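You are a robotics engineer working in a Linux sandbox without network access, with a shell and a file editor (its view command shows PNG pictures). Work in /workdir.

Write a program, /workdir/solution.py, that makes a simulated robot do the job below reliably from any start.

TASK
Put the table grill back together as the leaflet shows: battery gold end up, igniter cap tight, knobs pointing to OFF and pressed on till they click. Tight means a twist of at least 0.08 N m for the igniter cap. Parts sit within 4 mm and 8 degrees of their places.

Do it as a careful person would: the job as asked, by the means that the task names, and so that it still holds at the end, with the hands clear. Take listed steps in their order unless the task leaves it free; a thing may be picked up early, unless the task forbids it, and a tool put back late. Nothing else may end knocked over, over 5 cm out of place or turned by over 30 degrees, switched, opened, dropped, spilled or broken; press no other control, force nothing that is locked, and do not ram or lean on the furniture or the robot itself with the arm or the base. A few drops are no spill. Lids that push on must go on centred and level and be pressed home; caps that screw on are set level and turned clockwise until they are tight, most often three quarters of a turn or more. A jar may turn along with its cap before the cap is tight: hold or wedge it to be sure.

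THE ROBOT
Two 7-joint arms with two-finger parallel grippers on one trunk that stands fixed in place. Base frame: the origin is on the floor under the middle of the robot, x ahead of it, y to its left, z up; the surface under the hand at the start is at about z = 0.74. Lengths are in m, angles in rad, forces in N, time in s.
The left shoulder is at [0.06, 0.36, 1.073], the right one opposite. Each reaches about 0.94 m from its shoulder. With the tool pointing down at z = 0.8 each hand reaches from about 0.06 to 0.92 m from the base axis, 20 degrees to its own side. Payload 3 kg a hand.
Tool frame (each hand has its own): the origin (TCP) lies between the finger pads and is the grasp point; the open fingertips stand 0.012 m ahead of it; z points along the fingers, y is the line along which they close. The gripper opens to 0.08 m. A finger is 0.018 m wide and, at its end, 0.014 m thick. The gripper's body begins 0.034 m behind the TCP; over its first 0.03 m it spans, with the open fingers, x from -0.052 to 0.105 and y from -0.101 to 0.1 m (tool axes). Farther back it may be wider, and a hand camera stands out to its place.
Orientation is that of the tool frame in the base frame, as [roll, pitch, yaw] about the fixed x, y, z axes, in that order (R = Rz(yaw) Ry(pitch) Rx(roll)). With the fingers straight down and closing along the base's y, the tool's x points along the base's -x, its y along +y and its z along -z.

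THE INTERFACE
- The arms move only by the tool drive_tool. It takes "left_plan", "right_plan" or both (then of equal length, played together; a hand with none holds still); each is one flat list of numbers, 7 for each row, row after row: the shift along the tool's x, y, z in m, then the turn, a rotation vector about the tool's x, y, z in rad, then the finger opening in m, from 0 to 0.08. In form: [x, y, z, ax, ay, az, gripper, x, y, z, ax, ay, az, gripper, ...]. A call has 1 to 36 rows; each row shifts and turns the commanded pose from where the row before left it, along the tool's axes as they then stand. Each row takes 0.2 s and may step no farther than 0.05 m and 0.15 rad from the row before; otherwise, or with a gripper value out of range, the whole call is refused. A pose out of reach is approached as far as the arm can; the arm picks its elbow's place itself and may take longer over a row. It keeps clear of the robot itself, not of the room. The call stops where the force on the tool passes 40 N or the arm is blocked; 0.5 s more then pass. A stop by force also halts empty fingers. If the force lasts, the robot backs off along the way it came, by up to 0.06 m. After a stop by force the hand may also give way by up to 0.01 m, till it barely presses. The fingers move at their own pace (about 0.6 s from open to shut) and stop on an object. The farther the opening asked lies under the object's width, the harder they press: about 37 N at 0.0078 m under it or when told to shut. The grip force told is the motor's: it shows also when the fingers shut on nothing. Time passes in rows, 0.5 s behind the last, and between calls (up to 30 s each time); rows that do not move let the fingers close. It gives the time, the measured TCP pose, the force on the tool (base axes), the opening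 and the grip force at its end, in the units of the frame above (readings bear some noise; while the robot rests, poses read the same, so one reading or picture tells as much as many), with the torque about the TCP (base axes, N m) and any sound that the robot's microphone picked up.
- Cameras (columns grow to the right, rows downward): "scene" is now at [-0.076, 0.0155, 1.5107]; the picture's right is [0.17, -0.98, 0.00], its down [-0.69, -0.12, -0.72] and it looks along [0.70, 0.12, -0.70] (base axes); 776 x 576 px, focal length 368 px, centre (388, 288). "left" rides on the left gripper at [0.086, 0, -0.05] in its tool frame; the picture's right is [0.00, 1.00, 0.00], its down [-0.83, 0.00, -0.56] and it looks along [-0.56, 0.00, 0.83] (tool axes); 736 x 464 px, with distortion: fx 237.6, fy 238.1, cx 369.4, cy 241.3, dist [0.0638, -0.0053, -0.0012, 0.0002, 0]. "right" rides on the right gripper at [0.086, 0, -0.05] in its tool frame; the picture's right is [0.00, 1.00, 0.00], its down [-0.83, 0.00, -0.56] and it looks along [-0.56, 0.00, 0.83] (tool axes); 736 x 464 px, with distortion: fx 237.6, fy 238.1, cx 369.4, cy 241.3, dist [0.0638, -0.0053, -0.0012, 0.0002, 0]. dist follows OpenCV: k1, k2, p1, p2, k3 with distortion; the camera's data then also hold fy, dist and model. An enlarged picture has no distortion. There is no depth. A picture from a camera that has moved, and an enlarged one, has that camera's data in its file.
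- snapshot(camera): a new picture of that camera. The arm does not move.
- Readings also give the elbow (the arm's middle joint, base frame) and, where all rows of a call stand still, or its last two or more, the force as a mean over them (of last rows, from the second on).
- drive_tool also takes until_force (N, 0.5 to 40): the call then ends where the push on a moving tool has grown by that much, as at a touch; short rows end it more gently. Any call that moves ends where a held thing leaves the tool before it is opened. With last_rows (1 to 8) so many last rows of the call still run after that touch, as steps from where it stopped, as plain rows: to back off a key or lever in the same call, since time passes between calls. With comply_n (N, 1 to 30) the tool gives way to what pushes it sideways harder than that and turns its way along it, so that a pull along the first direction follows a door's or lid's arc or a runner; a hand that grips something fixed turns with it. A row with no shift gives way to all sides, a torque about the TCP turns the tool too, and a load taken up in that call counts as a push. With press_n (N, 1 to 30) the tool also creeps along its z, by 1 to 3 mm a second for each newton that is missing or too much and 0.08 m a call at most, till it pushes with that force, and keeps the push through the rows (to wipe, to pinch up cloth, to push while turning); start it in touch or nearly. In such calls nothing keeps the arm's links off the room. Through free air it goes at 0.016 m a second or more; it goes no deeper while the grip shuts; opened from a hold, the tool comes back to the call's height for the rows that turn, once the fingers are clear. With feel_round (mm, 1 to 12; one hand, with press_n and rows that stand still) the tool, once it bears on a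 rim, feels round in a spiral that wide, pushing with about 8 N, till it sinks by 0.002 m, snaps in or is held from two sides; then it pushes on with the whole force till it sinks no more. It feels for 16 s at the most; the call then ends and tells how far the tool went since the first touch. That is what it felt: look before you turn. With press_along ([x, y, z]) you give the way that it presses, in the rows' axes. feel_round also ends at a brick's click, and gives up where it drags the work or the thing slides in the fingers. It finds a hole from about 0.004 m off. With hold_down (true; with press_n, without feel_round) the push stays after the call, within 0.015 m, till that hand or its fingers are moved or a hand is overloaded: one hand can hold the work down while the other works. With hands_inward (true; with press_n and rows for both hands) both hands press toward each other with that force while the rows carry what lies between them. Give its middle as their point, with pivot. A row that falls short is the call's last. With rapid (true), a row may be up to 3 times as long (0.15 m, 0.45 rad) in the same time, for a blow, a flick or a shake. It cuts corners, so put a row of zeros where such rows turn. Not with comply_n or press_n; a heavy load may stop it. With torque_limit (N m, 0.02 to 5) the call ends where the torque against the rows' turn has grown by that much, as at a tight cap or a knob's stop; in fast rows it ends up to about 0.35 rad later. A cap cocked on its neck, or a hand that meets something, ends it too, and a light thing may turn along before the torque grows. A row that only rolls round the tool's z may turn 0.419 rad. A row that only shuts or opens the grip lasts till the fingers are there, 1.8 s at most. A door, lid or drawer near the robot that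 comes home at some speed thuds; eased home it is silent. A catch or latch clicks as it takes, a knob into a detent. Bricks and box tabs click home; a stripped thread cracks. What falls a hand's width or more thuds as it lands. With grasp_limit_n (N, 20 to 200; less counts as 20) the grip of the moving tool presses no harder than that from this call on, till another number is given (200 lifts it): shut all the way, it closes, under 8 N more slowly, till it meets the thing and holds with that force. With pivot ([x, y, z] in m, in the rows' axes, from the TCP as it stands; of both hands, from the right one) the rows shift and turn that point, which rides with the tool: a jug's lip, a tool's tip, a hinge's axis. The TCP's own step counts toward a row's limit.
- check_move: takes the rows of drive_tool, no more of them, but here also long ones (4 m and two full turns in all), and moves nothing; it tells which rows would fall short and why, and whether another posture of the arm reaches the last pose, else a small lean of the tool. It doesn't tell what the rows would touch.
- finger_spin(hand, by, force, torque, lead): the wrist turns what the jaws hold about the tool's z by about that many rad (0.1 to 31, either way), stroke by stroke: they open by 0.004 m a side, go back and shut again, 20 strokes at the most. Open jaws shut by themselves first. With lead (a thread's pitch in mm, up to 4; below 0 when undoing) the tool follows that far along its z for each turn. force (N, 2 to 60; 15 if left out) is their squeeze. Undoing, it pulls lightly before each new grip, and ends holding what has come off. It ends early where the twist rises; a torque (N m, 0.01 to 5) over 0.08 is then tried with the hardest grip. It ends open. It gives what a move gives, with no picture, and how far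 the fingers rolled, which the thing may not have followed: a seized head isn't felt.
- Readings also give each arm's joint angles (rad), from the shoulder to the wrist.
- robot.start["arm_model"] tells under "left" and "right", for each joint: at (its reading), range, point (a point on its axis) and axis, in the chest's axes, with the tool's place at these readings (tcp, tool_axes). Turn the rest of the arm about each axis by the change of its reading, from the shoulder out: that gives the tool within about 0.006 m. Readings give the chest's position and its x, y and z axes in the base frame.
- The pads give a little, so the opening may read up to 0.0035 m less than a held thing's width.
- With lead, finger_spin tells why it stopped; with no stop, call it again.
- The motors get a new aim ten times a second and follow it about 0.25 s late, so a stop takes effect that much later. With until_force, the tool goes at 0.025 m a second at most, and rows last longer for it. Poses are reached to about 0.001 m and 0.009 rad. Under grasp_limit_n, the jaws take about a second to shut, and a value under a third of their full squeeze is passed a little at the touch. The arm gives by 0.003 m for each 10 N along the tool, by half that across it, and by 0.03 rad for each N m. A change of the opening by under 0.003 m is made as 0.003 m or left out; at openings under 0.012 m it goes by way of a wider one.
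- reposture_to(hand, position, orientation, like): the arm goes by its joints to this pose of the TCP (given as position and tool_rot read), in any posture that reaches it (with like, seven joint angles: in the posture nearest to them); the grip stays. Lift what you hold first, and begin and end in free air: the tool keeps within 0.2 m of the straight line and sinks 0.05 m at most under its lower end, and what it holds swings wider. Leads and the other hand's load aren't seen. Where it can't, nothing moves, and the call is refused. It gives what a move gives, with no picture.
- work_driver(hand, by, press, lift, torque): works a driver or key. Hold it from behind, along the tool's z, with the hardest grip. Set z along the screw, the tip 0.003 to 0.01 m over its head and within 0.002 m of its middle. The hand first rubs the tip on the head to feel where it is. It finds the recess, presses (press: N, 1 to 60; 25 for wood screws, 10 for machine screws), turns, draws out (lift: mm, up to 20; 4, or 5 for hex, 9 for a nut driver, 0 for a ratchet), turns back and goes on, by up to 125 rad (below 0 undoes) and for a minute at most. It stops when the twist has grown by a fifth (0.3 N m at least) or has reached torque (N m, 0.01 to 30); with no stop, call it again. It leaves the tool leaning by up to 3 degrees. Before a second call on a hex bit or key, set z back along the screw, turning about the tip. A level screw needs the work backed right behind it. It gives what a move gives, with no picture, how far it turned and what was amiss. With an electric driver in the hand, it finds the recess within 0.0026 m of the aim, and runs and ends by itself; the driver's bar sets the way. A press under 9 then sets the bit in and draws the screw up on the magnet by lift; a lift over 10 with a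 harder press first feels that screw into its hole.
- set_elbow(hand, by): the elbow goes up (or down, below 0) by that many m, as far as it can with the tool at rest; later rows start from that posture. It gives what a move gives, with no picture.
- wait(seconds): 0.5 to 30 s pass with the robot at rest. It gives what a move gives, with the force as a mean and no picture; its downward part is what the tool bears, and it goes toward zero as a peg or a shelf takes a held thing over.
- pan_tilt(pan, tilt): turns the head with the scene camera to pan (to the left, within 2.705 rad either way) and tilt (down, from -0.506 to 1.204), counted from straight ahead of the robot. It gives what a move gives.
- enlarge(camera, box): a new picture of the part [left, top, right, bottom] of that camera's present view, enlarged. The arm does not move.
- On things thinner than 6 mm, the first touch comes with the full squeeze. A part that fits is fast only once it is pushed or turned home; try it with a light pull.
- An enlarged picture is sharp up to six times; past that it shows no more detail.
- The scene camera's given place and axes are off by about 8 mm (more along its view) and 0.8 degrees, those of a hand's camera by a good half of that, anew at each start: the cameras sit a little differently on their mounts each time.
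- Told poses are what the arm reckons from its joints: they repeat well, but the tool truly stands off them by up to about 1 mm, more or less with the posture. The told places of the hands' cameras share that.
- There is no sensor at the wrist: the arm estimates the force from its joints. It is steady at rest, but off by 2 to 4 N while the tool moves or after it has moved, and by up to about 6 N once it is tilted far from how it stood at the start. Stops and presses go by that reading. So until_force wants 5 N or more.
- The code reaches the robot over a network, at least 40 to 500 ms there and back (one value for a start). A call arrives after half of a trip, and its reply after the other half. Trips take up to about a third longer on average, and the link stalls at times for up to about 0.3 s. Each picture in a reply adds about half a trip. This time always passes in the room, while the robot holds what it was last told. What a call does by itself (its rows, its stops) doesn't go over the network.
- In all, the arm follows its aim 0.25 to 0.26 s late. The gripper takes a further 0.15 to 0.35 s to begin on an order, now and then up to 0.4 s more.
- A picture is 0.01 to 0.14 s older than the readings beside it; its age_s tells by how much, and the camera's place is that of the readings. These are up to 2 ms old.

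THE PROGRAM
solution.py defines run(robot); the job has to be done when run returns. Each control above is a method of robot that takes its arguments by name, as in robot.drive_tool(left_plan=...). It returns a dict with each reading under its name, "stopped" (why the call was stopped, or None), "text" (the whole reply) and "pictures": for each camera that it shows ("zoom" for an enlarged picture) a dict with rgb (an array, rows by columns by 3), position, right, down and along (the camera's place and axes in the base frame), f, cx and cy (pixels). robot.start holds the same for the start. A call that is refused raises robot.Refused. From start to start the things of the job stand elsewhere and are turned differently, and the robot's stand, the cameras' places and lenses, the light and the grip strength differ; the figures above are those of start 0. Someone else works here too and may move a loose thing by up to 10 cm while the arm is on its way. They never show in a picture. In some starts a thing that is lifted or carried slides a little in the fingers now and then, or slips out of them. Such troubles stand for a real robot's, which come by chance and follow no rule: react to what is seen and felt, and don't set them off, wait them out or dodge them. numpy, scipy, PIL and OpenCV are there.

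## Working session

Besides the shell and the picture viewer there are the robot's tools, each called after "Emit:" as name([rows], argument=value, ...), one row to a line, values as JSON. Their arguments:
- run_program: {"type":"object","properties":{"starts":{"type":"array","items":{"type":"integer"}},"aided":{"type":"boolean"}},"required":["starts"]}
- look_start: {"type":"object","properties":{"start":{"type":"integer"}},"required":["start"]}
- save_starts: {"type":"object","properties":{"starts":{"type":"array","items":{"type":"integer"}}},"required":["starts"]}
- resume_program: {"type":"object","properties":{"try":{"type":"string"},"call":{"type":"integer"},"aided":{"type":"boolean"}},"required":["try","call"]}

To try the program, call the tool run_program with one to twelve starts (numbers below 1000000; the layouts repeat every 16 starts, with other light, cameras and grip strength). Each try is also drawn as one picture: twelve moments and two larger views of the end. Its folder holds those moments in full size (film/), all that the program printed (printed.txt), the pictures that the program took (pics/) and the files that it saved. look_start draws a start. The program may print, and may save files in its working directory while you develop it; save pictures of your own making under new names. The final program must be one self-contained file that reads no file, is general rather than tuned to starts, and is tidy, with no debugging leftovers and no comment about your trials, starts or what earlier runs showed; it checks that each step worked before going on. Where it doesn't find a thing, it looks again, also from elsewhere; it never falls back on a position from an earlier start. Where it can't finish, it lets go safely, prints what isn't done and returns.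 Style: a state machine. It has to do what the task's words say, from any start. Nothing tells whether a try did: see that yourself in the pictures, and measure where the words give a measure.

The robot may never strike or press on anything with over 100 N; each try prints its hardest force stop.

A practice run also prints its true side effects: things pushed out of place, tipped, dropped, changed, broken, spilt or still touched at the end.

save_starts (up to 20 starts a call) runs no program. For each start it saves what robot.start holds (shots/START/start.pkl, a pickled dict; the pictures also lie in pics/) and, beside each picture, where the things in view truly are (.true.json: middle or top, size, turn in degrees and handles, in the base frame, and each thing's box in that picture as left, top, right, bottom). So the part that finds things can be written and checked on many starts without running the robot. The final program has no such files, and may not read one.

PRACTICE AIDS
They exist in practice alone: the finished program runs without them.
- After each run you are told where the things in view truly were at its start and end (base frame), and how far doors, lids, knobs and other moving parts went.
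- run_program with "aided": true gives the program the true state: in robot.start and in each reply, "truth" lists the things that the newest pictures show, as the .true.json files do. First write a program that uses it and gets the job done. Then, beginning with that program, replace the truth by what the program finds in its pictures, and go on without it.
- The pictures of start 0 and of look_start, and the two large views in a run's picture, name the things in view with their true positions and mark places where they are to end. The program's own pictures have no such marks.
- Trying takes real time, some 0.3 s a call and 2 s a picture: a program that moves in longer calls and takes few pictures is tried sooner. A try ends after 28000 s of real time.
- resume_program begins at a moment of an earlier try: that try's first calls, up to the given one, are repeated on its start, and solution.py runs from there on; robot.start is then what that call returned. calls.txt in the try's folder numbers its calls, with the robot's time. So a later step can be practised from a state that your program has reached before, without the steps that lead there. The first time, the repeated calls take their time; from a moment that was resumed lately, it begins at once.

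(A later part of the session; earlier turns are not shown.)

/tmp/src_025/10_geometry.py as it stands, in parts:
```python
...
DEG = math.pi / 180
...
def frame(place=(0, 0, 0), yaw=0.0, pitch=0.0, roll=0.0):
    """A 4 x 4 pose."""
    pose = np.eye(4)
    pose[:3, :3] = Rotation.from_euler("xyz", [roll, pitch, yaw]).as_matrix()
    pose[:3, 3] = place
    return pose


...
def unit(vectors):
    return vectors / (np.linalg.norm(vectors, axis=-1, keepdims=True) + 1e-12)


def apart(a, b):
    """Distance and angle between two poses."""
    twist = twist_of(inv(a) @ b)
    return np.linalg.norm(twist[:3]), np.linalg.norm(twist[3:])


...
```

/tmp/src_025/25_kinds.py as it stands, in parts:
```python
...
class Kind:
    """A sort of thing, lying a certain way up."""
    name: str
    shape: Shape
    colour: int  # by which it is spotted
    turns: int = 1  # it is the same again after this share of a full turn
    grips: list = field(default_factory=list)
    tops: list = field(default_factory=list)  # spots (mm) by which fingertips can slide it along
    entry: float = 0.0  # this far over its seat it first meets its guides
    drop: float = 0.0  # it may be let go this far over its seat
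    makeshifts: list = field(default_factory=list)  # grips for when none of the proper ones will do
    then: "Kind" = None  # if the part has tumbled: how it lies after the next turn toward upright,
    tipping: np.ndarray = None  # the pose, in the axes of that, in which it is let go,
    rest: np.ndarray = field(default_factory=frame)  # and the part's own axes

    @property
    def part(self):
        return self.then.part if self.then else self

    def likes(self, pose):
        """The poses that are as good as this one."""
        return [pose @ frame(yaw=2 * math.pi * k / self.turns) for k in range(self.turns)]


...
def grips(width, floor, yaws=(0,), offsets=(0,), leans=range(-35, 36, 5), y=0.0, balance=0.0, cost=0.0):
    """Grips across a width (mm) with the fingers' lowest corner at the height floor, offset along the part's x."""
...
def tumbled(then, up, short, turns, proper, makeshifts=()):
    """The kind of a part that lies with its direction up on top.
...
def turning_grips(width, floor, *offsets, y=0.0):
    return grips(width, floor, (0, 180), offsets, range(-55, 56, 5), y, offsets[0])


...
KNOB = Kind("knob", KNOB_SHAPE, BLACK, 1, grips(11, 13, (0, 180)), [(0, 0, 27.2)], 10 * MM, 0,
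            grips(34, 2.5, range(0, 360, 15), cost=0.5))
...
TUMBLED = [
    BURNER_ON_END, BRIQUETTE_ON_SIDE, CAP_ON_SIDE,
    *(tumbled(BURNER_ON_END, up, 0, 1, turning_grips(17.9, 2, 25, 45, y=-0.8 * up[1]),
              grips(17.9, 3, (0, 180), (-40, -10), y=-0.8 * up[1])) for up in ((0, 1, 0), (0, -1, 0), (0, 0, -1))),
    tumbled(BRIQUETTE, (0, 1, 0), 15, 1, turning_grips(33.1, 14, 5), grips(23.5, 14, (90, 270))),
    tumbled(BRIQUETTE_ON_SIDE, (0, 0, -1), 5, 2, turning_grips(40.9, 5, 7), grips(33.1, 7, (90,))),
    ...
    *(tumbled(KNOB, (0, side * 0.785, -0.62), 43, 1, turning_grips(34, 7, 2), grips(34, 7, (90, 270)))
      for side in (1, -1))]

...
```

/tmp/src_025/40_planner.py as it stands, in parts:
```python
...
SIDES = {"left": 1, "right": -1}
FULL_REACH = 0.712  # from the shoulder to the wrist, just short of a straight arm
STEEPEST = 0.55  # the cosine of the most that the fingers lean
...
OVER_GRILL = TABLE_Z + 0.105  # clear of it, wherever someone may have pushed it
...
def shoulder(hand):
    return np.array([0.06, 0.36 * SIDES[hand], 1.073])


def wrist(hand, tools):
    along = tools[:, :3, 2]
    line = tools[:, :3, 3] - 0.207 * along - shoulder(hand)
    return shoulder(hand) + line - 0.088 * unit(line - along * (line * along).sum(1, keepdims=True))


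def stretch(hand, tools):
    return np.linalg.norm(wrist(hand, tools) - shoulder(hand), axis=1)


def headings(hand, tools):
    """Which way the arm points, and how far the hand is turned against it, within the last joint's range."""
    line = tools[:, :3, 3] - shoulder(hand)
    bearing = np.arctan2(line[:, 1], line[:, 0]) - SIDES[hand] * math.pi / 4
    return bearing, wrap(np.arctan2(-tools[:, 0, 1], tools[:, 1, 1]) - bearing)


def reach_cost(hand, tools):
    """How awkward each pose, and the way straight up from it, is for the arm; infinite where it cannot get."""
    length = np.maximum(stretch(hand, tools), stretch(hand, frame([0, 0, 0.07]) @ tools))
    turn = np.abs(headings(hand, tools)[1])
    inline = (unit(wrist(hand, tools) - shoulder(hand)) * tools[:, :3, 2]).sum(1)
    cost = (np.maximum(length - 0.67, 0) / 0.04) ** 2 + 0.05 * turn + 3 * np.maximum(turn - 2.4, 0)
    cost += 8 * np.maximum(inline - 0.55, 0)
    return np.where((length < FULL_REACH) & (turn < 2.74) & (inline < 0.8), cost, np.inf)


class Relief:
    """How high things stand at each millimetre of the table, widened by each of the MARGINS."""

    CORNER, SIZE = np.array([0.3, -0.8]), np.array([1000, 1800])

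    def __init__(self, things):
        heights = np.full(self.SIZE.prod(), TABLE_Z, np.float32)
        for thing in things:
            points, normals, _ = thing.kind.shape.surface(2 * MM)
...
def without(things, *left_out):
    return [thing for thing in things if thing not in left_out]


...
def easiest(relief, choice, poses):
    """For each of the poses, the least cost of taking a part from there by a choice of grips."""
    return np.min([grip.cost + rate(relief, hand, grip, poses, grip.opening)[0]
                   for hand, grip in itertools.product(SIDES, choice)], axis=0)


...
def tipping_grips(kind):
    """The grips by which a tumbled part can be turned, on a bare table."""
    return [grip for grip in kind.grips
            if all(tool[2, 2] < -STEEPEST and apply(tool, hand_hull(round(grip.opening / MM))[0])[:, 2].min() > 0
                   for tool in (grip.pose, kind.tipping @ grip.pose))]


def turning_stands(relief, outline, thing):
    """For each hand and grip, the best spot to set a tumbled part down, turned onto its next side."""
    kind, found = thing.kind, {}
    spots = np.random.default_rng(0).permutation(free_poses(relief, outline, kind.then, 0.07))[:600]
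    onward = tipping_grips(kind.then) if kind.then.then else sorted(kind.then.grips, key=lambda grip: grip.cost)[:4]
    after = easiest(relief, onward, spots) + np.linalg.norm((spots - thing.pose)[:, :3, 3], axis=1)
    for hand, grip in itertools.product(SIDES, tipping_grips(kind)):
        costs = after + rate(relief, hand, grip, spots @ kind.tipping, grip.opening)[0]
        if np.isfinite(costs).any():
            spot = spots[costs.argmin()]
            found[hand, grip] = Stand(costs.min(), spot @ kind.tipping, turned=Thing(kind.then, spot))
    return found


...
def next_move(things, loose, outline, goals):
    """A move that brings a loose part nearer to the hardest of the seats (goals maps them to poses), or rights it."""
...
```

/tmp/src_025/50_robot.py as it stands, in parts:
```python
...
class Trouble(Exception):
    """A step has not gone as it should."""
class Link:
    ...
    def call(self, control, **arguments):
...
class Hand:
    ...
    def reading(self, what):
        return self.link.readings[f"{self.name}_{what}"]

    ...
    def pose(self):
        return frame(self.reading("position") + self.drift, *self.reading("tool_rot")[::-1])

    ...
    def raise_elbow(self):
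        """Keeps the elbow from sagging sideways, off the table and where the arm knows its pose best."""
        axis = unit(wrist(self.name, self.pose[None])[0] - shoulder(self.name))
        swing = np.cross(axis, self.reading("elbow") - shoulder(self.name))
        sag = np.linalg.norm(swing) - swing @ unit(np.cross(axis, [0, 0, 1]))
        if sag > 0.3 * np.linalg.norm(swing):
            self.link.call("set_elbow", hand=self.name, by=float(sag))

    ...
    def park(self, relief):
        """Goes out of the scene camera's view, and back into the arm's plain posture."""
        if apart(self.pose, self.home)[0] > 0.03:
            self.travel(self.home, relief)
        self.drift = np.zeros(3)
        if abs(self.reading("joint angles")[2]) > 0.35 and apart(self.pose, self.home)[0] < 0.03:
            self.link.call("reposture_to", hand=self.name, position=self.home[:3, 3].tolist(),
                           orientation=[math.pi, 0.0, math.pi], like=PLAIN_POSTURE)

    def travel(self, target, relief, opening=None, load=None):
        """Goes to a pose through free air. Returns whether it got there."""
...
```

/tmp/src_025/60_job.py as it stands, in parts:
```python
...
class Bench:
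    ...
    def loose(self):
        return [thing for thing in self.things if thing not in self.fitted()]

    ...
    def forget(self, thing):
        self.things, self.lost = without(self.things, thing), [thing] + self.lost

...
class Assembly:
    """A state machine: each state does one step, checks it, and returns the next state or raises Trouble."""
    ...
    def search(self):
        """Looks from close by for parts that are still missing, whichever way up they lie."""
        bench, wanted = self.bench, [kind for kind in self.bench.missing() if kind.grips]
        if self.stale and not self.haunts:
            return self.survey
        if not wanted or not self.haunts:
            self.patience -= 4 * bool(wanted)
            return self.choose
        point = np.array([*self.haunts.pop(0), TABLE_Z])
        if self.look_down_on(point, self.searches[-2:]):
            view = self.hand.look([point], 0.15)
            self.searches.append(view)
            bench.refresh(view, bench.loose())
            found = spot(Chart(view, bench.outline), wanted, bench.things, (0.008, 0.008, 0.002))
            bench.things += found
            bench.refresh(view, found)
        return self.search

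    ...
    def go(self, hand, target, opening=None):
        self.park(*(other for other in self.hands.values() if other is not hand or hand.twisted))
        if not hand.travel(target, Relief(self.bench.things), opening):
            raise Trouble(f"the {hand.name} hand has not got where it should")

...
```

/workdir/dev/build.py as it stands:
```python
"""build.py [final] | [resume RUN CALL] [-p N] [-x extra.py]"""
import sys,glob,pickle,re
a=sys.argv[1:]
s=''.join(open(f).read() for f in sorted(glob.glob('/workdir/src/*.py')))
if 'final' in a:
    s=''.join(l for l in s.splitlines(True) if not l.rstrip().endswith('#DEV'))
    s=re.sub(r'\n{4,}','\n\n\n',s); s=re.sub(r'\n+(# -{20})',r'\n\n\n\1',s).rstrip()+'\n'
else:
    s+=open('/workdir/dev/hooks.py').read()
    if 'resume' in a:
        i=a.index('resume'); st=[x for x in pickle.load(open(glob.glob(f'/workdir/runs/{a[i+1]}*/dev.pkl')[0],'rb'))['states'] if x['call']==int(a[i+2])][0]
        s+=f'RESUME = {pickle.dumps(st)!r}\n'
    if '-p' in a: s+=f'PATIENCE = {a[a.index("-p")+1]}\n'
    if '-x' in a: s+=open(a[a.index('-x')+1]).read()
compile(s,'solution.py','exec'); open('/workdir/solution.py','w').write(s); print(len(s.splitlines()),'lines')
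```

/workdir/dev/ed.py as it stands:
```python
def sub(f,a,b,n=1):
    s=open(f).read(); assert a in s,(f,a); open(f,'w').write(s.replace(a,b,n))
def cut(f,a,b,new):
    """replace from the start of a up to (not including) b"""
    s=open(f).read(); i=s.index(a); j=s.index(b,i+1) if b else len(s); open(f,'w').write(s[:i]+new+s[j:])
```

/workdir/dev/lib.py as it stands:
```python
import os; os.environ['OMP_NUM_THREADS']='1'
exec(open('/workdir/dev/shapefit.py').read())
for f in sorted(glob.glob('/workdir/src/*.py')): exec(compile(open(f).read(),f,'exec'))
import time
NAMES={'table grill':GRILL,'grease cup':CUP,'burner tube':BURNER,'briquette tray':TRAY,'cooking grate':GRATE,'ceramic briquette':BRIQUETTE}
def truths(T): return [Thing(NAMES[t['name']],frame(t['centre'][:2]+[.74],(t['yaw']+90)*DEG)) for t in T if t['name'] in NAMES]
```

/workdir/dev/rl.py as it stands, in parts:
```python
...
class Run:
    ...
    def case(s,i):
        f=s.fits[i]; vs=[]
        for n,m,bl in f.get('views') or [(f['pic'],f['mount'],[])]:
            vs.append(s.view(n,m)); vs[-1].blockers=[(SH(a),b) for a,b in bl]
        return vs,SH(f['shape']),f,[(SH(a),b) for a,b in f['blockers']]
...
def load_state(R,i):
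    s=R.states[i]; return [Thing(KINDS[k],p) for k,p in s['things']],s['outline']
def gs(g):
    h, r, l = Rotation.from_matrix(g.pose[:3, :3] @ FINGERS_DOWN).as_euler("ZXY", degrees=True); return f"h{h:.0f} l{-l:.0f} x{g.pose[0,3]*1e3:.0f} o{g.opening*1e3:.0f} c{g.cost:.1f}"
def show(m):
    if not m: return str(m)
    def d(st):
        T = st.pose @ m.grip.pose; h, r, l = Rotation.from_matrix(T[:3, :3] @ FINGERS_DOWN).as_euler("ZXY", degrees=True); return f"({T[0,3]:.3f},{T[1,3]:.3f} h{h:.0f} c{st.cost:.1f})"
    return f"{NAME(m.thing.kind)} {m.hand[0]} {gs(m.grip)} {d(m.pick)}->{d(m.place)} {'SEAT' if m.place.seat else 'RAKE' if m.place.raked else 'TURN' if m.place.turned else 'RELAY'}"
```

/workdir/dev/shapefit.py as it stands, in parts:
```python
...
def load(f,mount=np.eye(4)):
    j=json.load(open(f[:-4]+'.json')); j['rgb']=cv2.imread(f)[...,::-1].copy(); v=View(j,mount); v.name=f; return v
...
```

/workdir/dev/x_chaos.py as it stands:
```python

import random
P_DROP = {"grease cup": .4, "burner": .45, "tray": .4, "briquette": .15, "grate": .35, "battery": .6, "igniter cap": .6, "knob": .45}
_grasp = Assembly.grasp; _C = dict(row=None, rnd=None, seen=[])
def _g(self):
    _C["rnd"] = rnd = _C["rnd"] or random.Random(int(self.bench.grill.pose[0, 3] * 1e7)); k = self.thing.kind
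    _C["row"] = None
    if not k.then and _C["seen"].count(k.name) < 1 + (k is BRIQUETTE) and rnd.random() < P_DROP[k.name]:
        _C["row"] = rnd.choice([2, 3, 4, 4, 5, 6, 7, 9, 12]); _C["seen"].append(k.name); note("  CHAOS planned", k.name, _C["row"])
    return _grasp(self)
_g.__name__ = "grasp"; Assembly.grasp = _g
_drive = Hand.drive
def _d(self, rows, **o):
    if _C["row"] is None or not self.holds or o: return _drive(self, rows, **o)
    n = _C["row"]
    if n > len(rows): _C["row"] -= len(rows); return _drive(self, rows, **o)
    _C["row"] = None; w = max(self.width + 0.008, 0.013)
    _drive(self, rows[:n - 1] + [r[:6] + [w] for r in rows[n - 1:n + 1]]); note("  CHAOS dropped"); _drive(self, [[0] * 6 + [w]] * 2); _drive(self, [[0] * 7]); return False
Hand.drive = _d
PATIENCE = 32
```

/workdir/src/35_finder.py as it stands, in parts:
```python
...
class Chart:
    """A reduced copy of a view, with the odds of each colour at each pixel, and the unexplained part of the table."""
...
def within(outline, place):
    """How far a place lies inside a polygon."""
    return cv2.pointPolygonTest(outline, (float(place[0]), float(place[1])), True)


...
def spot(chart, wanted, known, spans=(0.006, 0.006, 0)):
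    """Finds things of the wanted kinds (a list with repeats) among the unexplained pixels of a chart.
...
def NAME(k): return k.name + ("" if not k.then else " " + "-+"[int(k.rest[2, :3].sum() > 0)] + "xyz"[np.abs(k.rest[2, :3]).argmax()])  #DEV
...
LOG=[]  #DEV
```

View /workdir/pics/t.png

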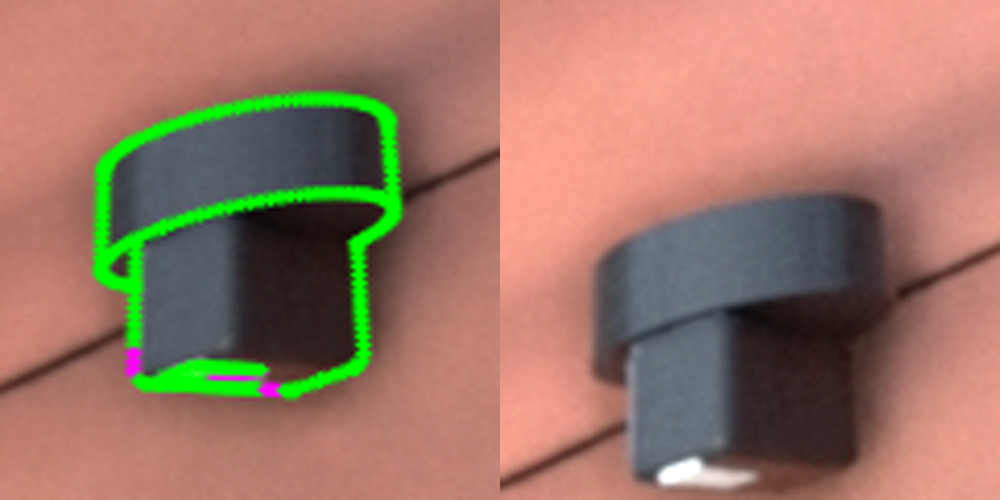

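```bash
cd /workdir && grep -n "CHAOS\|MOVE briq\|TROUBLE\|thud\|left the" runs/025_start5003/log.txt | cut -c1-330 | tail -22; cat runs/025_start5003/printed.txt | tail -8
```

```text
397:  c216 t432 l 14  z=138.7 w=4.3 F [ 0.  -0.8 -0.7] e1.23 j3=0.5 stopped in row 5 (left hand): the held thing left the tool; the commanded pose is now the measured one left joints allow a turn about the tool's z of: [2.269, -4.189] | heard: thud | stopped in row 5 (left hand): the held thing left the tool; the commanded pose 
399:  TROUBLE the briquette has not arrived
567:  MOVE briquette l w41 l20 r0 x-10 (0.648,-0.156 h2 c0.5)->(0.837,0.037 h1 c1.1) up2  cpu 3
603:  MOVE briquette l w41 l15 r0 x-9 (0.615,-0.074 h10 c0.5)->(0.799,0.037 h1 c0.6) up2  cpu 2
639:  MOVE briquette l w41 l20 r0 x-10 (0.737,-0.150 h-31 c2.0)->(0.835,0.149 h1 c0.6) up2  cpu 1
674:  MOVE briquette r w33 l10 r0 x-0 (0.750,-0.084 h76 c0.4)->(0.616,-0.156 h15 c0.0) up0 RELAY cpu 2
705:  MOVE briquette l w41 l5 r0 x-0 (0.617,-0.156 h-75 c0.0)->(0.769,0.036 h1 c0.6) up2  cpu 1
713:  TROUBLE the briquette is no longer where it was
879:  MOVE briquette r w33 l15 r0 x-0 (0.835,-0.202 h76 c0.3)->(0.571,-0.176 h-0 c0.0) up0 RELAY cpu 3
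888:  CHAOS planned briquette 2
896:  CHAOS dropped
900:  TROUBLE the briquette has not come along
1061:  MOVE briquette r w33 l10 r0 x-0 (0.833,-0.204 h76 c0.4)->(0.571,-0.176 h-0 c0.0) up0 RELAY cpu 2
1092:  MOVE briquette l w41 l5 r0 x-8 (0.572,-0.168 h-90 c0.0)->(0.761,0.036 h0 c0.6) up2  cpu 2
1131:  MOVE briquette r w41 l10 r0 x7 (0.852,-0.136 h11 c1.5)->(0.738,0.036 h1 c1.2) up2  cpu 1
1166:  MOVE briquette l w33 l-20 r0 x0 (0.628,-0.102 h-167 c0.2)->(0.587,-0.098 h-90 c0.0) up0 RELAY cpu 2
1197:  MOVE briquette l w41 l5 r0 x-8 (0.579,-0.096 h0 c0.1)->(0.797,0.149 h1 c0.6) up2  cpu 1
1231:  MOVE briquette r w33 l5 r0 x-0 (0.682,-0.088 h95 c0.1)->(0.602,-0.096 h15 c0.0) up0 RELAY cpu 1
1262:  MOVE briquette l w41 l-0 r0 x8 (0.604,-0.105 h-75 c0.0)->(0.736,0.148 h1 c0.6) up2  cpu 0
1298:  TROUBLE no briquette is in sight
1437:  TROUBLE no briquette is in sight
1575:  TROUBLE no briquette is in sight
aim: the grease cup cannot be put in as it is held now
carry: the briquette has not arrived
approach: the briquette is no longer where it was
grasp: the briquette has not come along
choose: no briquette is in sight
choose: no briquette is in sight
choose: no briquette is in sight
crash: RuntimeError('watchdog 1225 3103')
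```

```bash
cd /workdir && sed -n 378,402p runs/025_start5003/log.txt | cut -c1-200; cat > /tmp/a.py <<'E'
exec(open('/workdir/dev/rl.py').read())
R=Run('025_start5003'); th,ol=load_state(R,5)
print(ol)
for t in th: print(NAME(t.kind),t.pose[:2,3].round(3),round(within(ol,t.pose[:3,3]),3))
x=pickle.load(open(R.d+'/dev.pkl','rb'))
for n,c,r in x['calls']:
    if 212<=n<=217: print(n,r['left_position'],r['left_tool_rot'])
E
python3 /tmp/a.py; grep -h "held thing left" runs/0[12]*/log.txt | cut -c1-100 | head -40
```

```text
     err [ 0.5 -0.   0.6] [ 0.  3. -0.]
   fit94 pic64 grill s=0.87 mm [ 0.8 -0.7  0.1] deg [ 0.   0.  -0.1]
   fit95 pic64 tray s=0.93 mm [0.3 0.2 0.2] deg [ 0.  -0.5  0.1]
  HOME ['aside 0.3 proud 0.6 turned 0.2'] drift [-1.   0.3  0. ]
CHOOSE after call 208
  MOVE briquette l w41 l-25 r0 x10 (0.581,-0.143 h-145 c0.1)->(0.836,0.037 h-179 c0.8) up2  cpu 3
APPROACH after call 208
  c209 t420 l 13  z=87.0 w=53.6 F [ 1.7 -0.2  0.2] e1.21 j3=0.4  left joints allow a turn about the tool's z of: [2.443, -4.014]
     err [-0.5 -0.  -0. ] [ 2. -4. -1.]
   fit96 pic65 briquette s=0.86 mm [-1.2 -0.8  0.4] deg [ 0.   0.  -0.4]
GRASP after call 211
  c212 t424 l 10 {'until_force': 8} z=42.5 w=53.6 F [ 1.3  0.3 -0.9] e1.19 j3=0.4  left joints allow a turn about the tool's z of: [2.443, -4.014]
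     err [-0.6 -0.4  0. ] [-3. -2. -0.]
  c213 t427 l 11 {'until_force': 8} z=22.5 w=53.6 F [ 2.5 -0.6 -1. ] e1.17 j3=0.4  left joints allow a turn about the tool's z of: [2.618, -4.014]
     err [0.2 0.9 0. ] [-4. -3. -1.]
  c214 t429 l 1 {'grasp_limit_n': 200} z=22.8 w=39.8 F [ 0.7 -0.8 -0.7] e1.17 j3=0.4  left joints allow a turn about the tool's z of: [2.618, -4.014]
  c215 t430 l 5  z=62.0 w=39.8 F [ 0.9 -1.2 -2. ] e1.20 j3=0.4  left joints allow a turn about the tool's z of: [2.443, -4.014]
     err [ 0.2 -0.1 -0.8] [0. 0. 0.]
CARRY after call 215
  c216 t432 l 14  z=138.7 w=4.3 F [ 0.  -0.8 -0.7] e1.23 j3=0.5 stopped in row 5 (left hand): the held thing left the tool; the commanded pose is now the measured one left joints allow a turn about th
     err [-210.9 -148.4    6.8] [  3.   3. 486.]
  TROUBLE the briquette has not arrived
RECOVER after call 216
  wait ['heard: crash']
SEARCH after call 217
[[ 1.294  0.641]
 [ 0.596  0.69 ]
 [ 0.512 -0.507]
 [ 1.21  -0.556]]
grill [0.75  0.092] 0.195
leaflet [ 0.945 -0.087] 0.297
battery [ 0.712 -0.359] 0.162
battery holder [ 0.711 -0.359] 0.162
briquette [ 0.59  -0.138] 0.051
briquette [ 0.657 -0.155] 0.12
briquette [ 0.745 -0.154] 0.207
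briquette [ 0.844 -0.138] 0.306
briquette [ 0.835 -0.201] 0.301
knob [ 0.677 -0.286] 0.149
knob [ 0.611 -0.249] 0.081
igniter cap [ 0.62  -0.365] 0.098
grease cup [0.788 0.093] 0.233
briquette [ 0.682 -0.087] 0.14
briquette [ 0.625 -0.072] 0.082
briquette [ 0.749 -0.083] 0.206
grate [0.894 0.296] 0.325
burner [0.682 0.457] 0.102
burner [0.69  0.396] 0.115
tray [0.867 0.412] 0.258
tray [0.912 0.513] 0.154
grate [0.673 0.304] 0.104
212 [0.5806, -0.1447, 0.7825] [3.138, -0.436, 0.599]
213 [0.5814, -0.1434, 0.7625] [3.136, -0.436, 0.599]
214 [0.5817, -0.1438, 0.7628] [-3.138, -0.434, 0.595]
215 [0.5819, -0.1439, 0.802] [-3.138, -0.434, 0.595]
216 [0.6266, -0.1118, 0.8787] [-3.138, -0.438, 0.496]
217 [0.6267, -0.1117, 0.8786] [-3.138, -0.438, 0.496]
  c250 t458 r 5  z=59.4 w=22.3 F [ 1.2  0.4 -1.5] Tz=-0.01 stopped in row 5 (right hand): the held t
  c69 t137 r 4  z=62.7 w=29.6 F [-0.1  1.2 -0.3] Tz=0.16 stopped in row 4 (right hand): the held thi
  c149 t292 l 4  z=60.7 w=0.0 F [-1.6  0.8 -0.1] Tz=-0.09 stopped in row 4 (left hand): the held thi
  c61 t122 l 5  z=58.0 w=0.0 F [-1.4  0.1 -1. ] e1.26 j3=0.1 stopped in row 5 (left hand): the held 
  c78 t157 l 17  z=134.2 w=0.0 F [-1.  -0.2  0. ] e1.30 j3=0.1 stopped in row 4 (left hand): the hel
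  c191 t414 l 15  z=137.5 w=0.0 F [ 0.4 -1.7 -1.6] e1.21 j3=0.3 stopped in row 4 (left hand): the he
  c206 t455 r 4  z=59.1 w=0.0 F [-0.8 -1.   1.2] e1.12 j3=2.4 stopped in row 4 (right hand): the hel
  c335 t659 l 4  z=59.6 w=29.9 F [0.3 1.4 0. ] e1.20 j3=0.2 stopped in row 4 (left hand): the held t
  c386 t783 l 5  z=63.1 w=0.0 F [ 1.1  2.3 -0.1] e1.29 j3=0.1 stopped in row 5 (left hand): the held
  c57 t127 r 5  z=62.6 w=18.6 F [-0.1 -0.9 -0.2] e1.10 j3=-0.0 stopped in row 5 (right hand): the he
  c486 t1059 l 25  z=146.1 w=0.0 F [ 1.1 -0.1  0.2] e1.27 j3=0.7 stopped in row 4 (left hand): the h
  c524 t1140 r 5  z=95.3 w=0.0 F [-0.8 -0.4 -0.6] e1.20 j3=0.1 stopped in row 5 (right hand): the he
  c770 t1542 r 5  z=46.7 w=0.0 F [-0.7  0.1 -1.3] e1.17 j3=0.4 stopped in row 5 (right hand): the he
  c1307 t2580 r 4  z=48.7 w=0.0 F [-0.7  0.1 -1.9] e1.17 j3=0.0 stopped in row 4 (right hand): the h
  c537 t1145 r 4  z=60.1 w=29.9 F [0.  2.4 2.4] e1.18 j3=0.3 stopped in row 4 (right hand): the held
  c237 t506 r 11  z=85.4 w=0.0 F [-1.6  0.3 -0.1] e1.18 j3=0.4 stopped in row 4 (right hand): the he
  c83 t173 l 16  z=133.6 w=0.0 F [-0.1 -0.3  0. ] e1.32 j3=0.4 stopped in row 8 (left hand): the hel
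  c121 t270 l 5  z=47.6 w=21.9 F [-0.8 -0.4 -2.3] e1.13 j3=0.1 stopped in row 5 (left hand): the hel
  c229 t526 l 18  z=134.7 w=0.0 F [ 1.1 -1.6 -1.5] e1.30 j3=0.2 stopped in row 10 (left hand): the h
  c45 t101 r 4  z=58.4 w=29.9 F [ 0.6 -1.6  0.1] e1.25 j3=0.3 stopped in row 4 (right hand): the hel
  c325 t699 r 13  z=84.8 w=0.0 F [ 1.2 -1.   1.5] e1.24 j3=0.5 stopped in row 4 (right hand): the he
  c428 t1046 l 11  z=147.2 w=0.0 F [ 0.1 -0.4 -1.4] e1.26 j3=0.5 stopped in row 5 (left hand): the h
  c216 t432 l 14  z=138.7 w=4.3 F [ 0.  -0.8 -0.7] e1.23 j3=0.5 stopped in row 5 (left hand): the he
  c415 t882 r 4  z=62.8 w=0.0 F [ 1.8  0.7 -2.2] e1.17 j3=0.6 stopped in row 4 (right hand): the hel
  c45 t102 r 5  z=62.3 w=26.0 F [ 2.2 -0.8 -1. ] e1.23 j3=0.1 stopped in row 5 (right hand): the hel
  c339 t749 r 15  z=125.5 w=0.0 F [-0.5  0.8  0. ] e1.19 j3=0.3 stopped in row 4 (right hand): the h
  c45 t103 r 4  z=56.0 w=29.4 F [-1.6  1.1 -2.2] e1.21 j3=0.2 stopped in row 4 (right hand): the hel
  c105 t236 l 17  z=135.5 w=0.0 F [-0.1  0.2 -0.6] e1.33 j3=0.5 stopped in row 3 (left hand): the he
  c563 t1206 l 21  z=148.0 w=0.0 F [-1.6  0.6  1.8] e1.26 j3=-0.1 stopped in row 9 (left hand): the 
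```

```bash
cd /workdir && cat > /tmp/e.py <<'E'
exec(open('/workdir/dev/ed.py').read())
f='src/40_planner.py'
cut(f,'def reach_cost','class Relief','''def wrist_bend(hand, tools):
    """The sine of the angle by which the fingers point below the line of the forearm, with the elbow up."""
    line, length, along = wrist(hand, tools) - shoulder(hand), stretch(hand, tools), tools[:, :3, 2]
    fold = np.arccos(np.minimum((length ** 2 + FOREARM ** 2 - UPPER_ARM ** 2) / (2 * FOREARM * length), 1))
    slope = np.arcsin(line[:, 2] / length) - fold - FOREARM_CRANK
    return (along * unit(line * [1, 1, 0])).sum(1) * np.sin(slope) - along[:, 2] * np.cos(slope)


def reach_cost(hand, tools):
    """How awkward each pose, and the way straight up from it, is for the arm; infinite where it cannot get."""
    length = np.maximum(stretch(hand, tools), stretch(hand, frame([0, 0, 0.07]) @ tools))
    turn, bend = np.abs(headings(hand, tools)[1]), wrist_bend(hand, tools)
    cost = (np.maximum(length - 0.67, 0) / 0.04) ** 2 + 0.05 * turn + 3 * np.maximum(turn - 2.4, 0)
    cost += 6 * np.maximum(0.1 - bend, 0)
    return np.where((length < FULL_REACH) & (turn < 2.74) & (bend > -0.33), cost, np.inf)


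''')
sub(f,'FULL_REACH = 0.712','UPPER_ARM, FOREARM, FOREARM_CRANK = 0.327, 0.393, 0.212\nFULL_REACH = 0.712')
f='src/50_robot.py'
sub(f,'''    @property
    def twisted(self):
        return abs(self.reading("joint angles")[2]) > 1.3
''','''    @property
    def twist(self):
        """How far the upper arm or the forearm is rolled out of the plain posture."""
        angles = self.reading("joint angles")
        return max(abs(angles[2]), 0.7 * abs(angles[4]))
''')
sub(f,'''        if sag > 0.3 * np.linalg.norm(swing):
''','''        if sag > 0.3 * np.linalg.norm(swing) and wrist_bend(self.name, self.pose[None])[0] > 0.1:
''')
cut(f,'''        if apart(self.pose, self.home)[0] > 0.03:''','''            self.link.call("reposture_to"''','''        arrived = apart(self.pose, self.home)[0] < 0.03 or self.travel(self.home, relief)
        self.drift = np.zeros(3)
        if (self.twist > 0.35 or not arrived) and self.pose[2, 3] > OVER_GRILL + 0.06:
''')
f='src/60_job.py'
sub(f,'hand.twisted','hand.twist > 1.3')
sub(f,'''        self.patience -= 4
        raise Trouble(f"there is no way''','''        self.patience -= 4
        bench.forget(loose[0])
        raise Trouble(f"there is no way''')
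f='src/25_kinds.py'
sub(f,'''      for side in (1, -1))]''','''      for side in (1, -1)),
    *(tumbled(KNOB, (side, 0, 0), 30, 1, turning_grips(34, 7, -6), grips(27.2, 7, (90, 270))) for side in (1, -1))]''')
E
python3 /tmp/e.py && cat > /tmp/a.py <<'E'
exec(open('/workdir/dev/rl.py').read())
R=Run('025_start5030'); th,ol=load_state(R,-1)
k=[t for t in th if t.kind.then][0]
v,sh,f,bl=R.case(292); v=v[0]; v.hand='right'
known=without(th,k); t0=time.time()
found=spot(Chart(v,ol),[KNOB],known,(.008,.008,.002)); print(LOG,time.time()-t0)
k=found[0]
print('tipping',[gs(g) for g in tipping_grips(k.kind)])
print(show(next_move(known+found,found,ol,{})))
for yaw in range(0,360,45):
    k.pose=frame(k.pose[:3,3],yaw*DEG); print(yaw,show(next_move(known+found,found,ol,{})))
R=Run('025_start5035')
for i,s in enumerate(R.states):
    if s['call'] in (174,190):
        th,ol=load_state(R,i)
        for t in th:
            if t.kind.then:
                m=next_move(th,[t],ol,{}); print(s['call'],show(m), m and [wrist_bend(m.hand,(p.pose@m.grip.pose)[None]).round(2) for p in (m.pick,m.place)])
for k in TUMBLED: print(NAME(k),sorted({gs(g).split(' x')[0] for g in tipping_grips(k)}))
E
python3 /tmp/a.py
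```

```text
[('knob +x', 0.69, 1.27, 0.94, [0.806, -0.268, 0.735, 14], '+x:1.27/0.94 +x:1.18/0.73 -x:1.15/0.75')] 23.655015468597412
tipping ['h-0 l-55 x-2 o46 c3.4', 'h-0 l-55 x-2 o41 c3.8', 'h-0 l-50 x-3 o46 c2.8', 'h-0 l-50 x-3 o41 c3.2', 'h-0 l-45 x-3 o46 c2.2', 'h-0 l-45 x-3 o41 c2.6', 'h-0 l-40 x-3 o46 c1.8', 'h-0 l-40 x-3 o41 c2.2', 'h-0 l-35 x-3 o46 c1.4', 'h-0 l-35 x-3 o41 c1.8', 'h-0 l-30 x-4 o46 c1.0', 'h-0 l-30 x-4 o41 c1.4', 'h-0 l-25 x-4 o46 c0.7', 'h-0 l-25 x-4 o41 c1.1', 'h180 l10 x-5 o46 c0.1', 'h180 l10 x-5 o41 c0.5', 'h180 l15 x-5 o46 c0.2', 'h180 l15 x-5 o41 c0.7', 'h180 l20 x-4 o46 c0.4', 'h180 l20 x-4 o41 c0.8', 'h180 l25 x-4 o46 c0.7', 'h180 l25 x-4 o41 c1.1', 'h180 l30 x-4 o46 c1.0', 'h180 l30 x-4 o41 c1.4', 'h180 l35 x-3 o46 c1.4', 'h180 l35 x-3 o41 c1.8']
knob +x r h-90 l10 x0 o39 c0.1 (0.807,-0.264 h77 c0.1)->(0.810,-0.273 h60 c0.0) RELAY
0 knob +x r h180 l10 x-5 o46 c0.1 (0.801,-0.268 h180 c0.8)->(0.706,-0.349 h75 c0.2) TURN
45 knob +x r h-0 l-0 x-6 o46 c0.0 (0.802,-0.272 h45 c0.0)->(0.801,-0.272 h180 c0.0) RELAY
90 knob +x r h180 l10 x-5 o46 c0.1 (0.806,-0.273 h-90 c0.5)->(0.706,-0.349 h75 c0.2) TURN
135 knob +x r h180 l10 x-5 o46 c0.1 (0.809,-0.272 h-45 c0.1)->(0.706,-0.349 h75 c0.2) TURN
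180 knob +x r h180 l10 x-5 o46 c0.1 (0.811,-0.268 h-0 c0.0)->(0.706,-0.349 h75 c0.2) TURN
225 knob +x r h180 l10 x-5 o46 c0.1 (0.809,-0.264 h45 c0.0)->(0.706,-0.349 h75 c0.2) TURN
270 knob +x r h180 l10 x-5 o46 c0.1 (0.806,-0.263 h90 c0.0)->(0.706,-0.349 h75 c0.2) TURN
315 knob +x r h180 l10 x-5 o46 c0.1 (0.802,-0.264 h135 c0.3)->(0.706,-0.349 h75 c0.2) TURN
174 burner +y l h-0 l-35 x28 o30 c1.4 (0.686,0.422 h4 c0.2)->(0.688,-0.202 h-90 c2.5) TURN [array([1.]), array([0.12])]
174 burner +y l h-0 l-0 x25 o30 c0.0 (0.740,0.598 h-30 c0.0)->(0.731,0.589 h-60 c0.0) RELAY [array([0.69]), array([0.66])]
190 burner +x l h180 l40 x8 o30 c1.8 (0.653,0.385 h45 c1.3)->(0.703,0.459 h-75 c0.2) TURN [array([-0.1]), array([0.59])]
190 burner +y l h-0 l15 x24 o30 c0.2 (0.739,0.599 h-30 c0.0)->(0.667,0.524 h-15 c0.0) RELAY [array([0.46]), array([0.18])]
burner +x ['h180 l40', 'h180 l45', 'h180 l50', 'h180 l55']
briquette +x ['h-0 l-40', 'h-0 l-45', 'h-0 l-50', 'h-0 l-55', 'h180 l20', 'h180 l25', 'h180 l30', 'h180 l35']
igniter cap +x ['h-0 l-45', 'h-0 l-50', 'h180 l25', 'h180 l30', 'h180 l35']
burner +y ['h-0 l-35', 'h-0 l-40', 'h-0 l-45', 'h-0 l-50']
burner -y ['h-0 l-35', 'h-0 l-40', 'h-0 l-45', 'h-0 l-50']
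burner -z ['h-0 l-35', 'h-0 l-40', 'h-0 l-45', 'h-0 l-50']
briquette +y ['h-0 l-40', 'h-0 l-45', 'h-0 l-50', 'h-0 l-55', 'h180 l20', 'h180 l25', 'h180 l30', 'h180 l35', 'h180 l40']
briquette -z ['h-0 l-50', 'h180 l30', 'h180 l35']
igniter cap -z ['h-0 l-45', 'h-0 l-50', 'h-0 l-55', 'h180 l25', 'h180 l30', 'h180 l35']
battery +x ['h-0 l-45', 'h-0 l-50']
knob +y ['h-0 l-50', 'h-0 l-55', 'h180 l30', 'h180 l35']
knob -y ['h-0 l-50', 'h-0 l-55', 'h180 l30', 'h180 l35']
knob +x ['h-0 l-25', 'h-0 l-30', 'h-0 l-35', 'h-0 l-40', 'h-0 l-45', 'h-0 l-50', 'h-0 l-55', 'h180 l10', 'h180 l15', 'h180 l20', 'h180 l25', 'h180 l30', 'h180 l35']
knob -x ['h-0 l-25', 'h-0 l-30', 'h-0 l-35', 'h-0 l-40', 'h-0 l-45', 'h-0 l-50', 'h-0 l-55', 'h180 l10', 'h180 l15', 'h180 l20', 'h180 l25', 'h180 l30', 'h180 l35']
```

```bash
cd /workdir && python3 - <<'E'
exec(open('/workdir/dev/ed.py').read())
sub('src/40_planner.py','after = easiest(relief, onward, spots) + np.linalg','after = easiest(relief, onward, spots) + 2 * np.linalg')
E
cat dev/x_stop.py; cat > dev/x_until.py <<'E'

_choose = Assembly.choose
def _c(self):
    if sum(bool(s.thing) for s in self.bench.seats) >= UNTIL: return self.finish
    return _choose(self)
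_c.__name__ = "choose"; Assembly.choose = _c
UNTIL = 3
E
python3 dev/build.py resume 025_start5035 213 -x dev/x_until.py -p 8
```

```text
def _stop(self): _STATES.append(_snap(self))
_stop.__name__ = "choose"; Assembly.choose = _stop
2174 lines
```

Emit:
resume_program(try="025_start5035", call=213)

```text
start 5035: the program ran to its end; ended at 670 s after 110 calls; force stops 0; side effects: none; picture: runs/026_start5035/film.png
truly, at the start (base frame, m): table grill middle [0.75, 0.093, 0.788], turned -89.0 degrees; grease cup middle [0.772, -0.293, 0.751], turned -81.0 degrees; burner tube middle [0.688, 0.396, 0.75], turned -93.0 degrees; briquette tray middle [0.867, 0.413, 0.746], turned -91.0 degrees; cooking grate middle [0.672, 0.304, 0.757], turned -87.0 degrees; ceramic briquette middle [0.624, -0.072, 0.752], turned -80.0 degrees; ceramic briquette middle [0.681, -0.087, 0.752], turned -84.0 degrees; ceramic briquette middle [0.749, -0.083, 0.752], turned -104.0 degrees; ceramic briquette middle [0.844, -0.137, 0.752], turned -79.0 degrees; burner tube middle [0.68, 0.458, 0.75], turned -102.0 degrees; briquette tray middle [0.91, 0.515, 0.746], turned -117.0 degrees; cooking grate middle [0.894, 0.297, 0.757], turned -87.0 degrees; ceramic briquette middle [0.589, -0.138, 0.752], turned -56.0 degrees; ceramic briquette middle [0.657, -0.155, 0.752], turned -88.0 degrees; ceramic briquette middle [0.745, -0.154, 0.752], turned -121.0 degrees; ceramic briquette middle [0.835, -0.201, 0.752], turned -104.0 degrees
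truly, at the end (base frame, m): table grill middle [0.75, 0.093, 0.788], turned -89.0 degrees; grease cup middle [0.788, 0.094, 0.779], turned -89.0 degrees; burner tube middle [0.789, 0.036, 0.781], turned -89.0 degrees; briquette tray middle [0.867, 0.413, 0.746], turned -91.0 degrees; cooking grate middle [0.672, 0.304, 0.757], turned -87.0 degrees; ceramic briquette middle [0.624, -0.072, 0.752], turned -80.0 degrees; ceramic briquette middle [0.681, -0.087, 0.752], turned -84.0 degrees; ceramic briquette middle [0.749, -0.083, 0.752], turned -104.0 degrees; ceramic briquette middle [0.844, -0.137, 0.752], turned -79.0 degrees; burner tube middle [0.787, 0.151, 0.781], turned -89.0 degrees; briquette tray middle [0.91, 0.515, 0.746], turned -117.0 degrees; cooking grate middle [0.894, 0.297, 0.757], turned -87.0 degrees; ceramic briquette middle [0.589, -0.138, 0.752], turned -56.0 degrees; ceramic briquette middle [0.657, -0.155, 0.752], turned -88.0 degrees; ceramic briquette middle [0.745, -0.154, 0.752], turned -121.0 degrees; ceramic briquette middle [0.835, -0.201, 0.752], turned -104.0 degrees
Not fitted: tray, tray, briquette, briquette, briquette, briquette, briquette, briquette, briquette, briquette, grate, grate, battery, igniter cap, knob, knob.
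```

```bash
cd /workdir && grep -n "MOVE\|TROUBLE\|repost\|out of reach" runs/026_start5035/log.txt | cut -c1-200; cat dev/lg.py; python3 dev/build.py -x dev/x_chaos.py
```

```text
2:  MOVE burner +x l w18 l40 r0 x8 (0.608,0.535 h-30 c0.9)->(0.703,0.459 h-75 c0.2) up0 TURN cpu 1
4:  c214 t466 l 13  z=195.9 w=30.4 F [-0.1  0.   1.2] e1.24 j3=1.3  left hand out of reach, approached as far as the arm can: row 3 (row 3: joint 6, 7 at its end (1 is at the shoulder); short by 0.03 
6:  c215 t471 l reposture_to {'hand': 'left'} z=380.3 w=30.4 F [ 0.4  0.7 -0.4] e1.37 j3=0.0  
48:  MOVE burner l w18 l5 r-8 x-14 (0.687,0.525 h-75 c0.0)->(0.774,0.038 h1 c1.1) up8  cpu 2
82:  MOVE burner +y l w18 l-0 r0 x25 (0.739,0.598 h-30 c0.0)->(0.731,0.589 h-60 c0.0) up0 RELAY cpu 2
110:  MOVE burner +y l w18 l-35 r0 x28 (0.733,0.587 h-60 c0.0)->(0.803,0.596 h-45 c2.3) up0 TURN cpu 2
138:  MOVE burner +x l w18 l40 r0 x8 (0.804,0.586 h45 c0.3)->(0.734,0.478 h-90 c0.3) up0 TURN cpu 1
167:  MOVE burner l w18 l-0 r8 x-14 (0.734,0.545 h-90 c0.1)->(0.773,0.149 h1 c1.0) up7  cpu 1
203:  c317 t670 l reposture_to {'hand': 'left'} z=380.3 w=24.2 F [1.2 1.3 1. ] e1.37 j3=-0.0  
"""lg.py RUN [from_call to_call]: short digest, or the full log between two calls"""
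import sys,re,glob
for d in sorted(glob.glob(f'/workdir/runs/{sys.argv[1]}')):
    L=[re.sub(r' *(\| )?\w+ joints allow a turn about the tool.s z of: \[.*?\]','',l.rstrip()).replace("{'until_force': 8}",'uf').replace('. ','.0 ') for l in open(d+'/log.txt')]
    L=[re.sub(r' +',' ',l).replace('[ ','[').replace('-0.0','0').replace('0.0','0') for l in L]
    if len(sys.argv)>2:
        a,b=map(int,sys.argv[2:4]); c=0; o=''
        for l in L:
            m=re.match(r' c(\d+) ',l) or re.search(r'after call (\d+)',l)
            if m: c=int(m[1])
            if a<=c<=b: o+=(l if l.startswith(' err') else '\n'+l[:330])
        print(o)
    else:
        print('==',d); o=''; st=''; n=0
        for l in L:
            m=re.match(r'([A-Z_]+) after call (\d+)',l)
            if m: st=m[1]; c=m[2]; n=0
            elif l.startswith(' MOVE'): o+=f'\n{c} '+re.sub(r'\(.*\)','',l[6:]).replace('briquette','briq')
            elif l.startswith(' fit') and not st.startswith('CALIB'):
                n+=1; m=re.search(r's=(\S+) mm \[(.*?)\] deg \[(.*?)\]',l); v=[float(x) for x in (m[2]+' '+m[3]).split()]
                if st=='APPROACH' and n>1: continue
                o+=f' |{st[:2]} {m[1][1:] if m[1][0]=="0" else m[1]}'+''.join(f' {k}{x:g}' for k,x in zip('xyzRPY',v) if abs(x)>=(3 if st=='APPROACH' else 1))
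            elif l.startswith((' TROUBLE',' CHAOS p')) or ('heard' in l and 'snap' not in l) or ('stopped' in l and 'twist' not in l) or 'Error' in l: o+='\n   !'+l[:200]
        print(o)
2185 lines
```

```bash
cd /workdir && cp -r src /tmp/src_027 && python3 dev/build.py
```

```text
2165 lines
```

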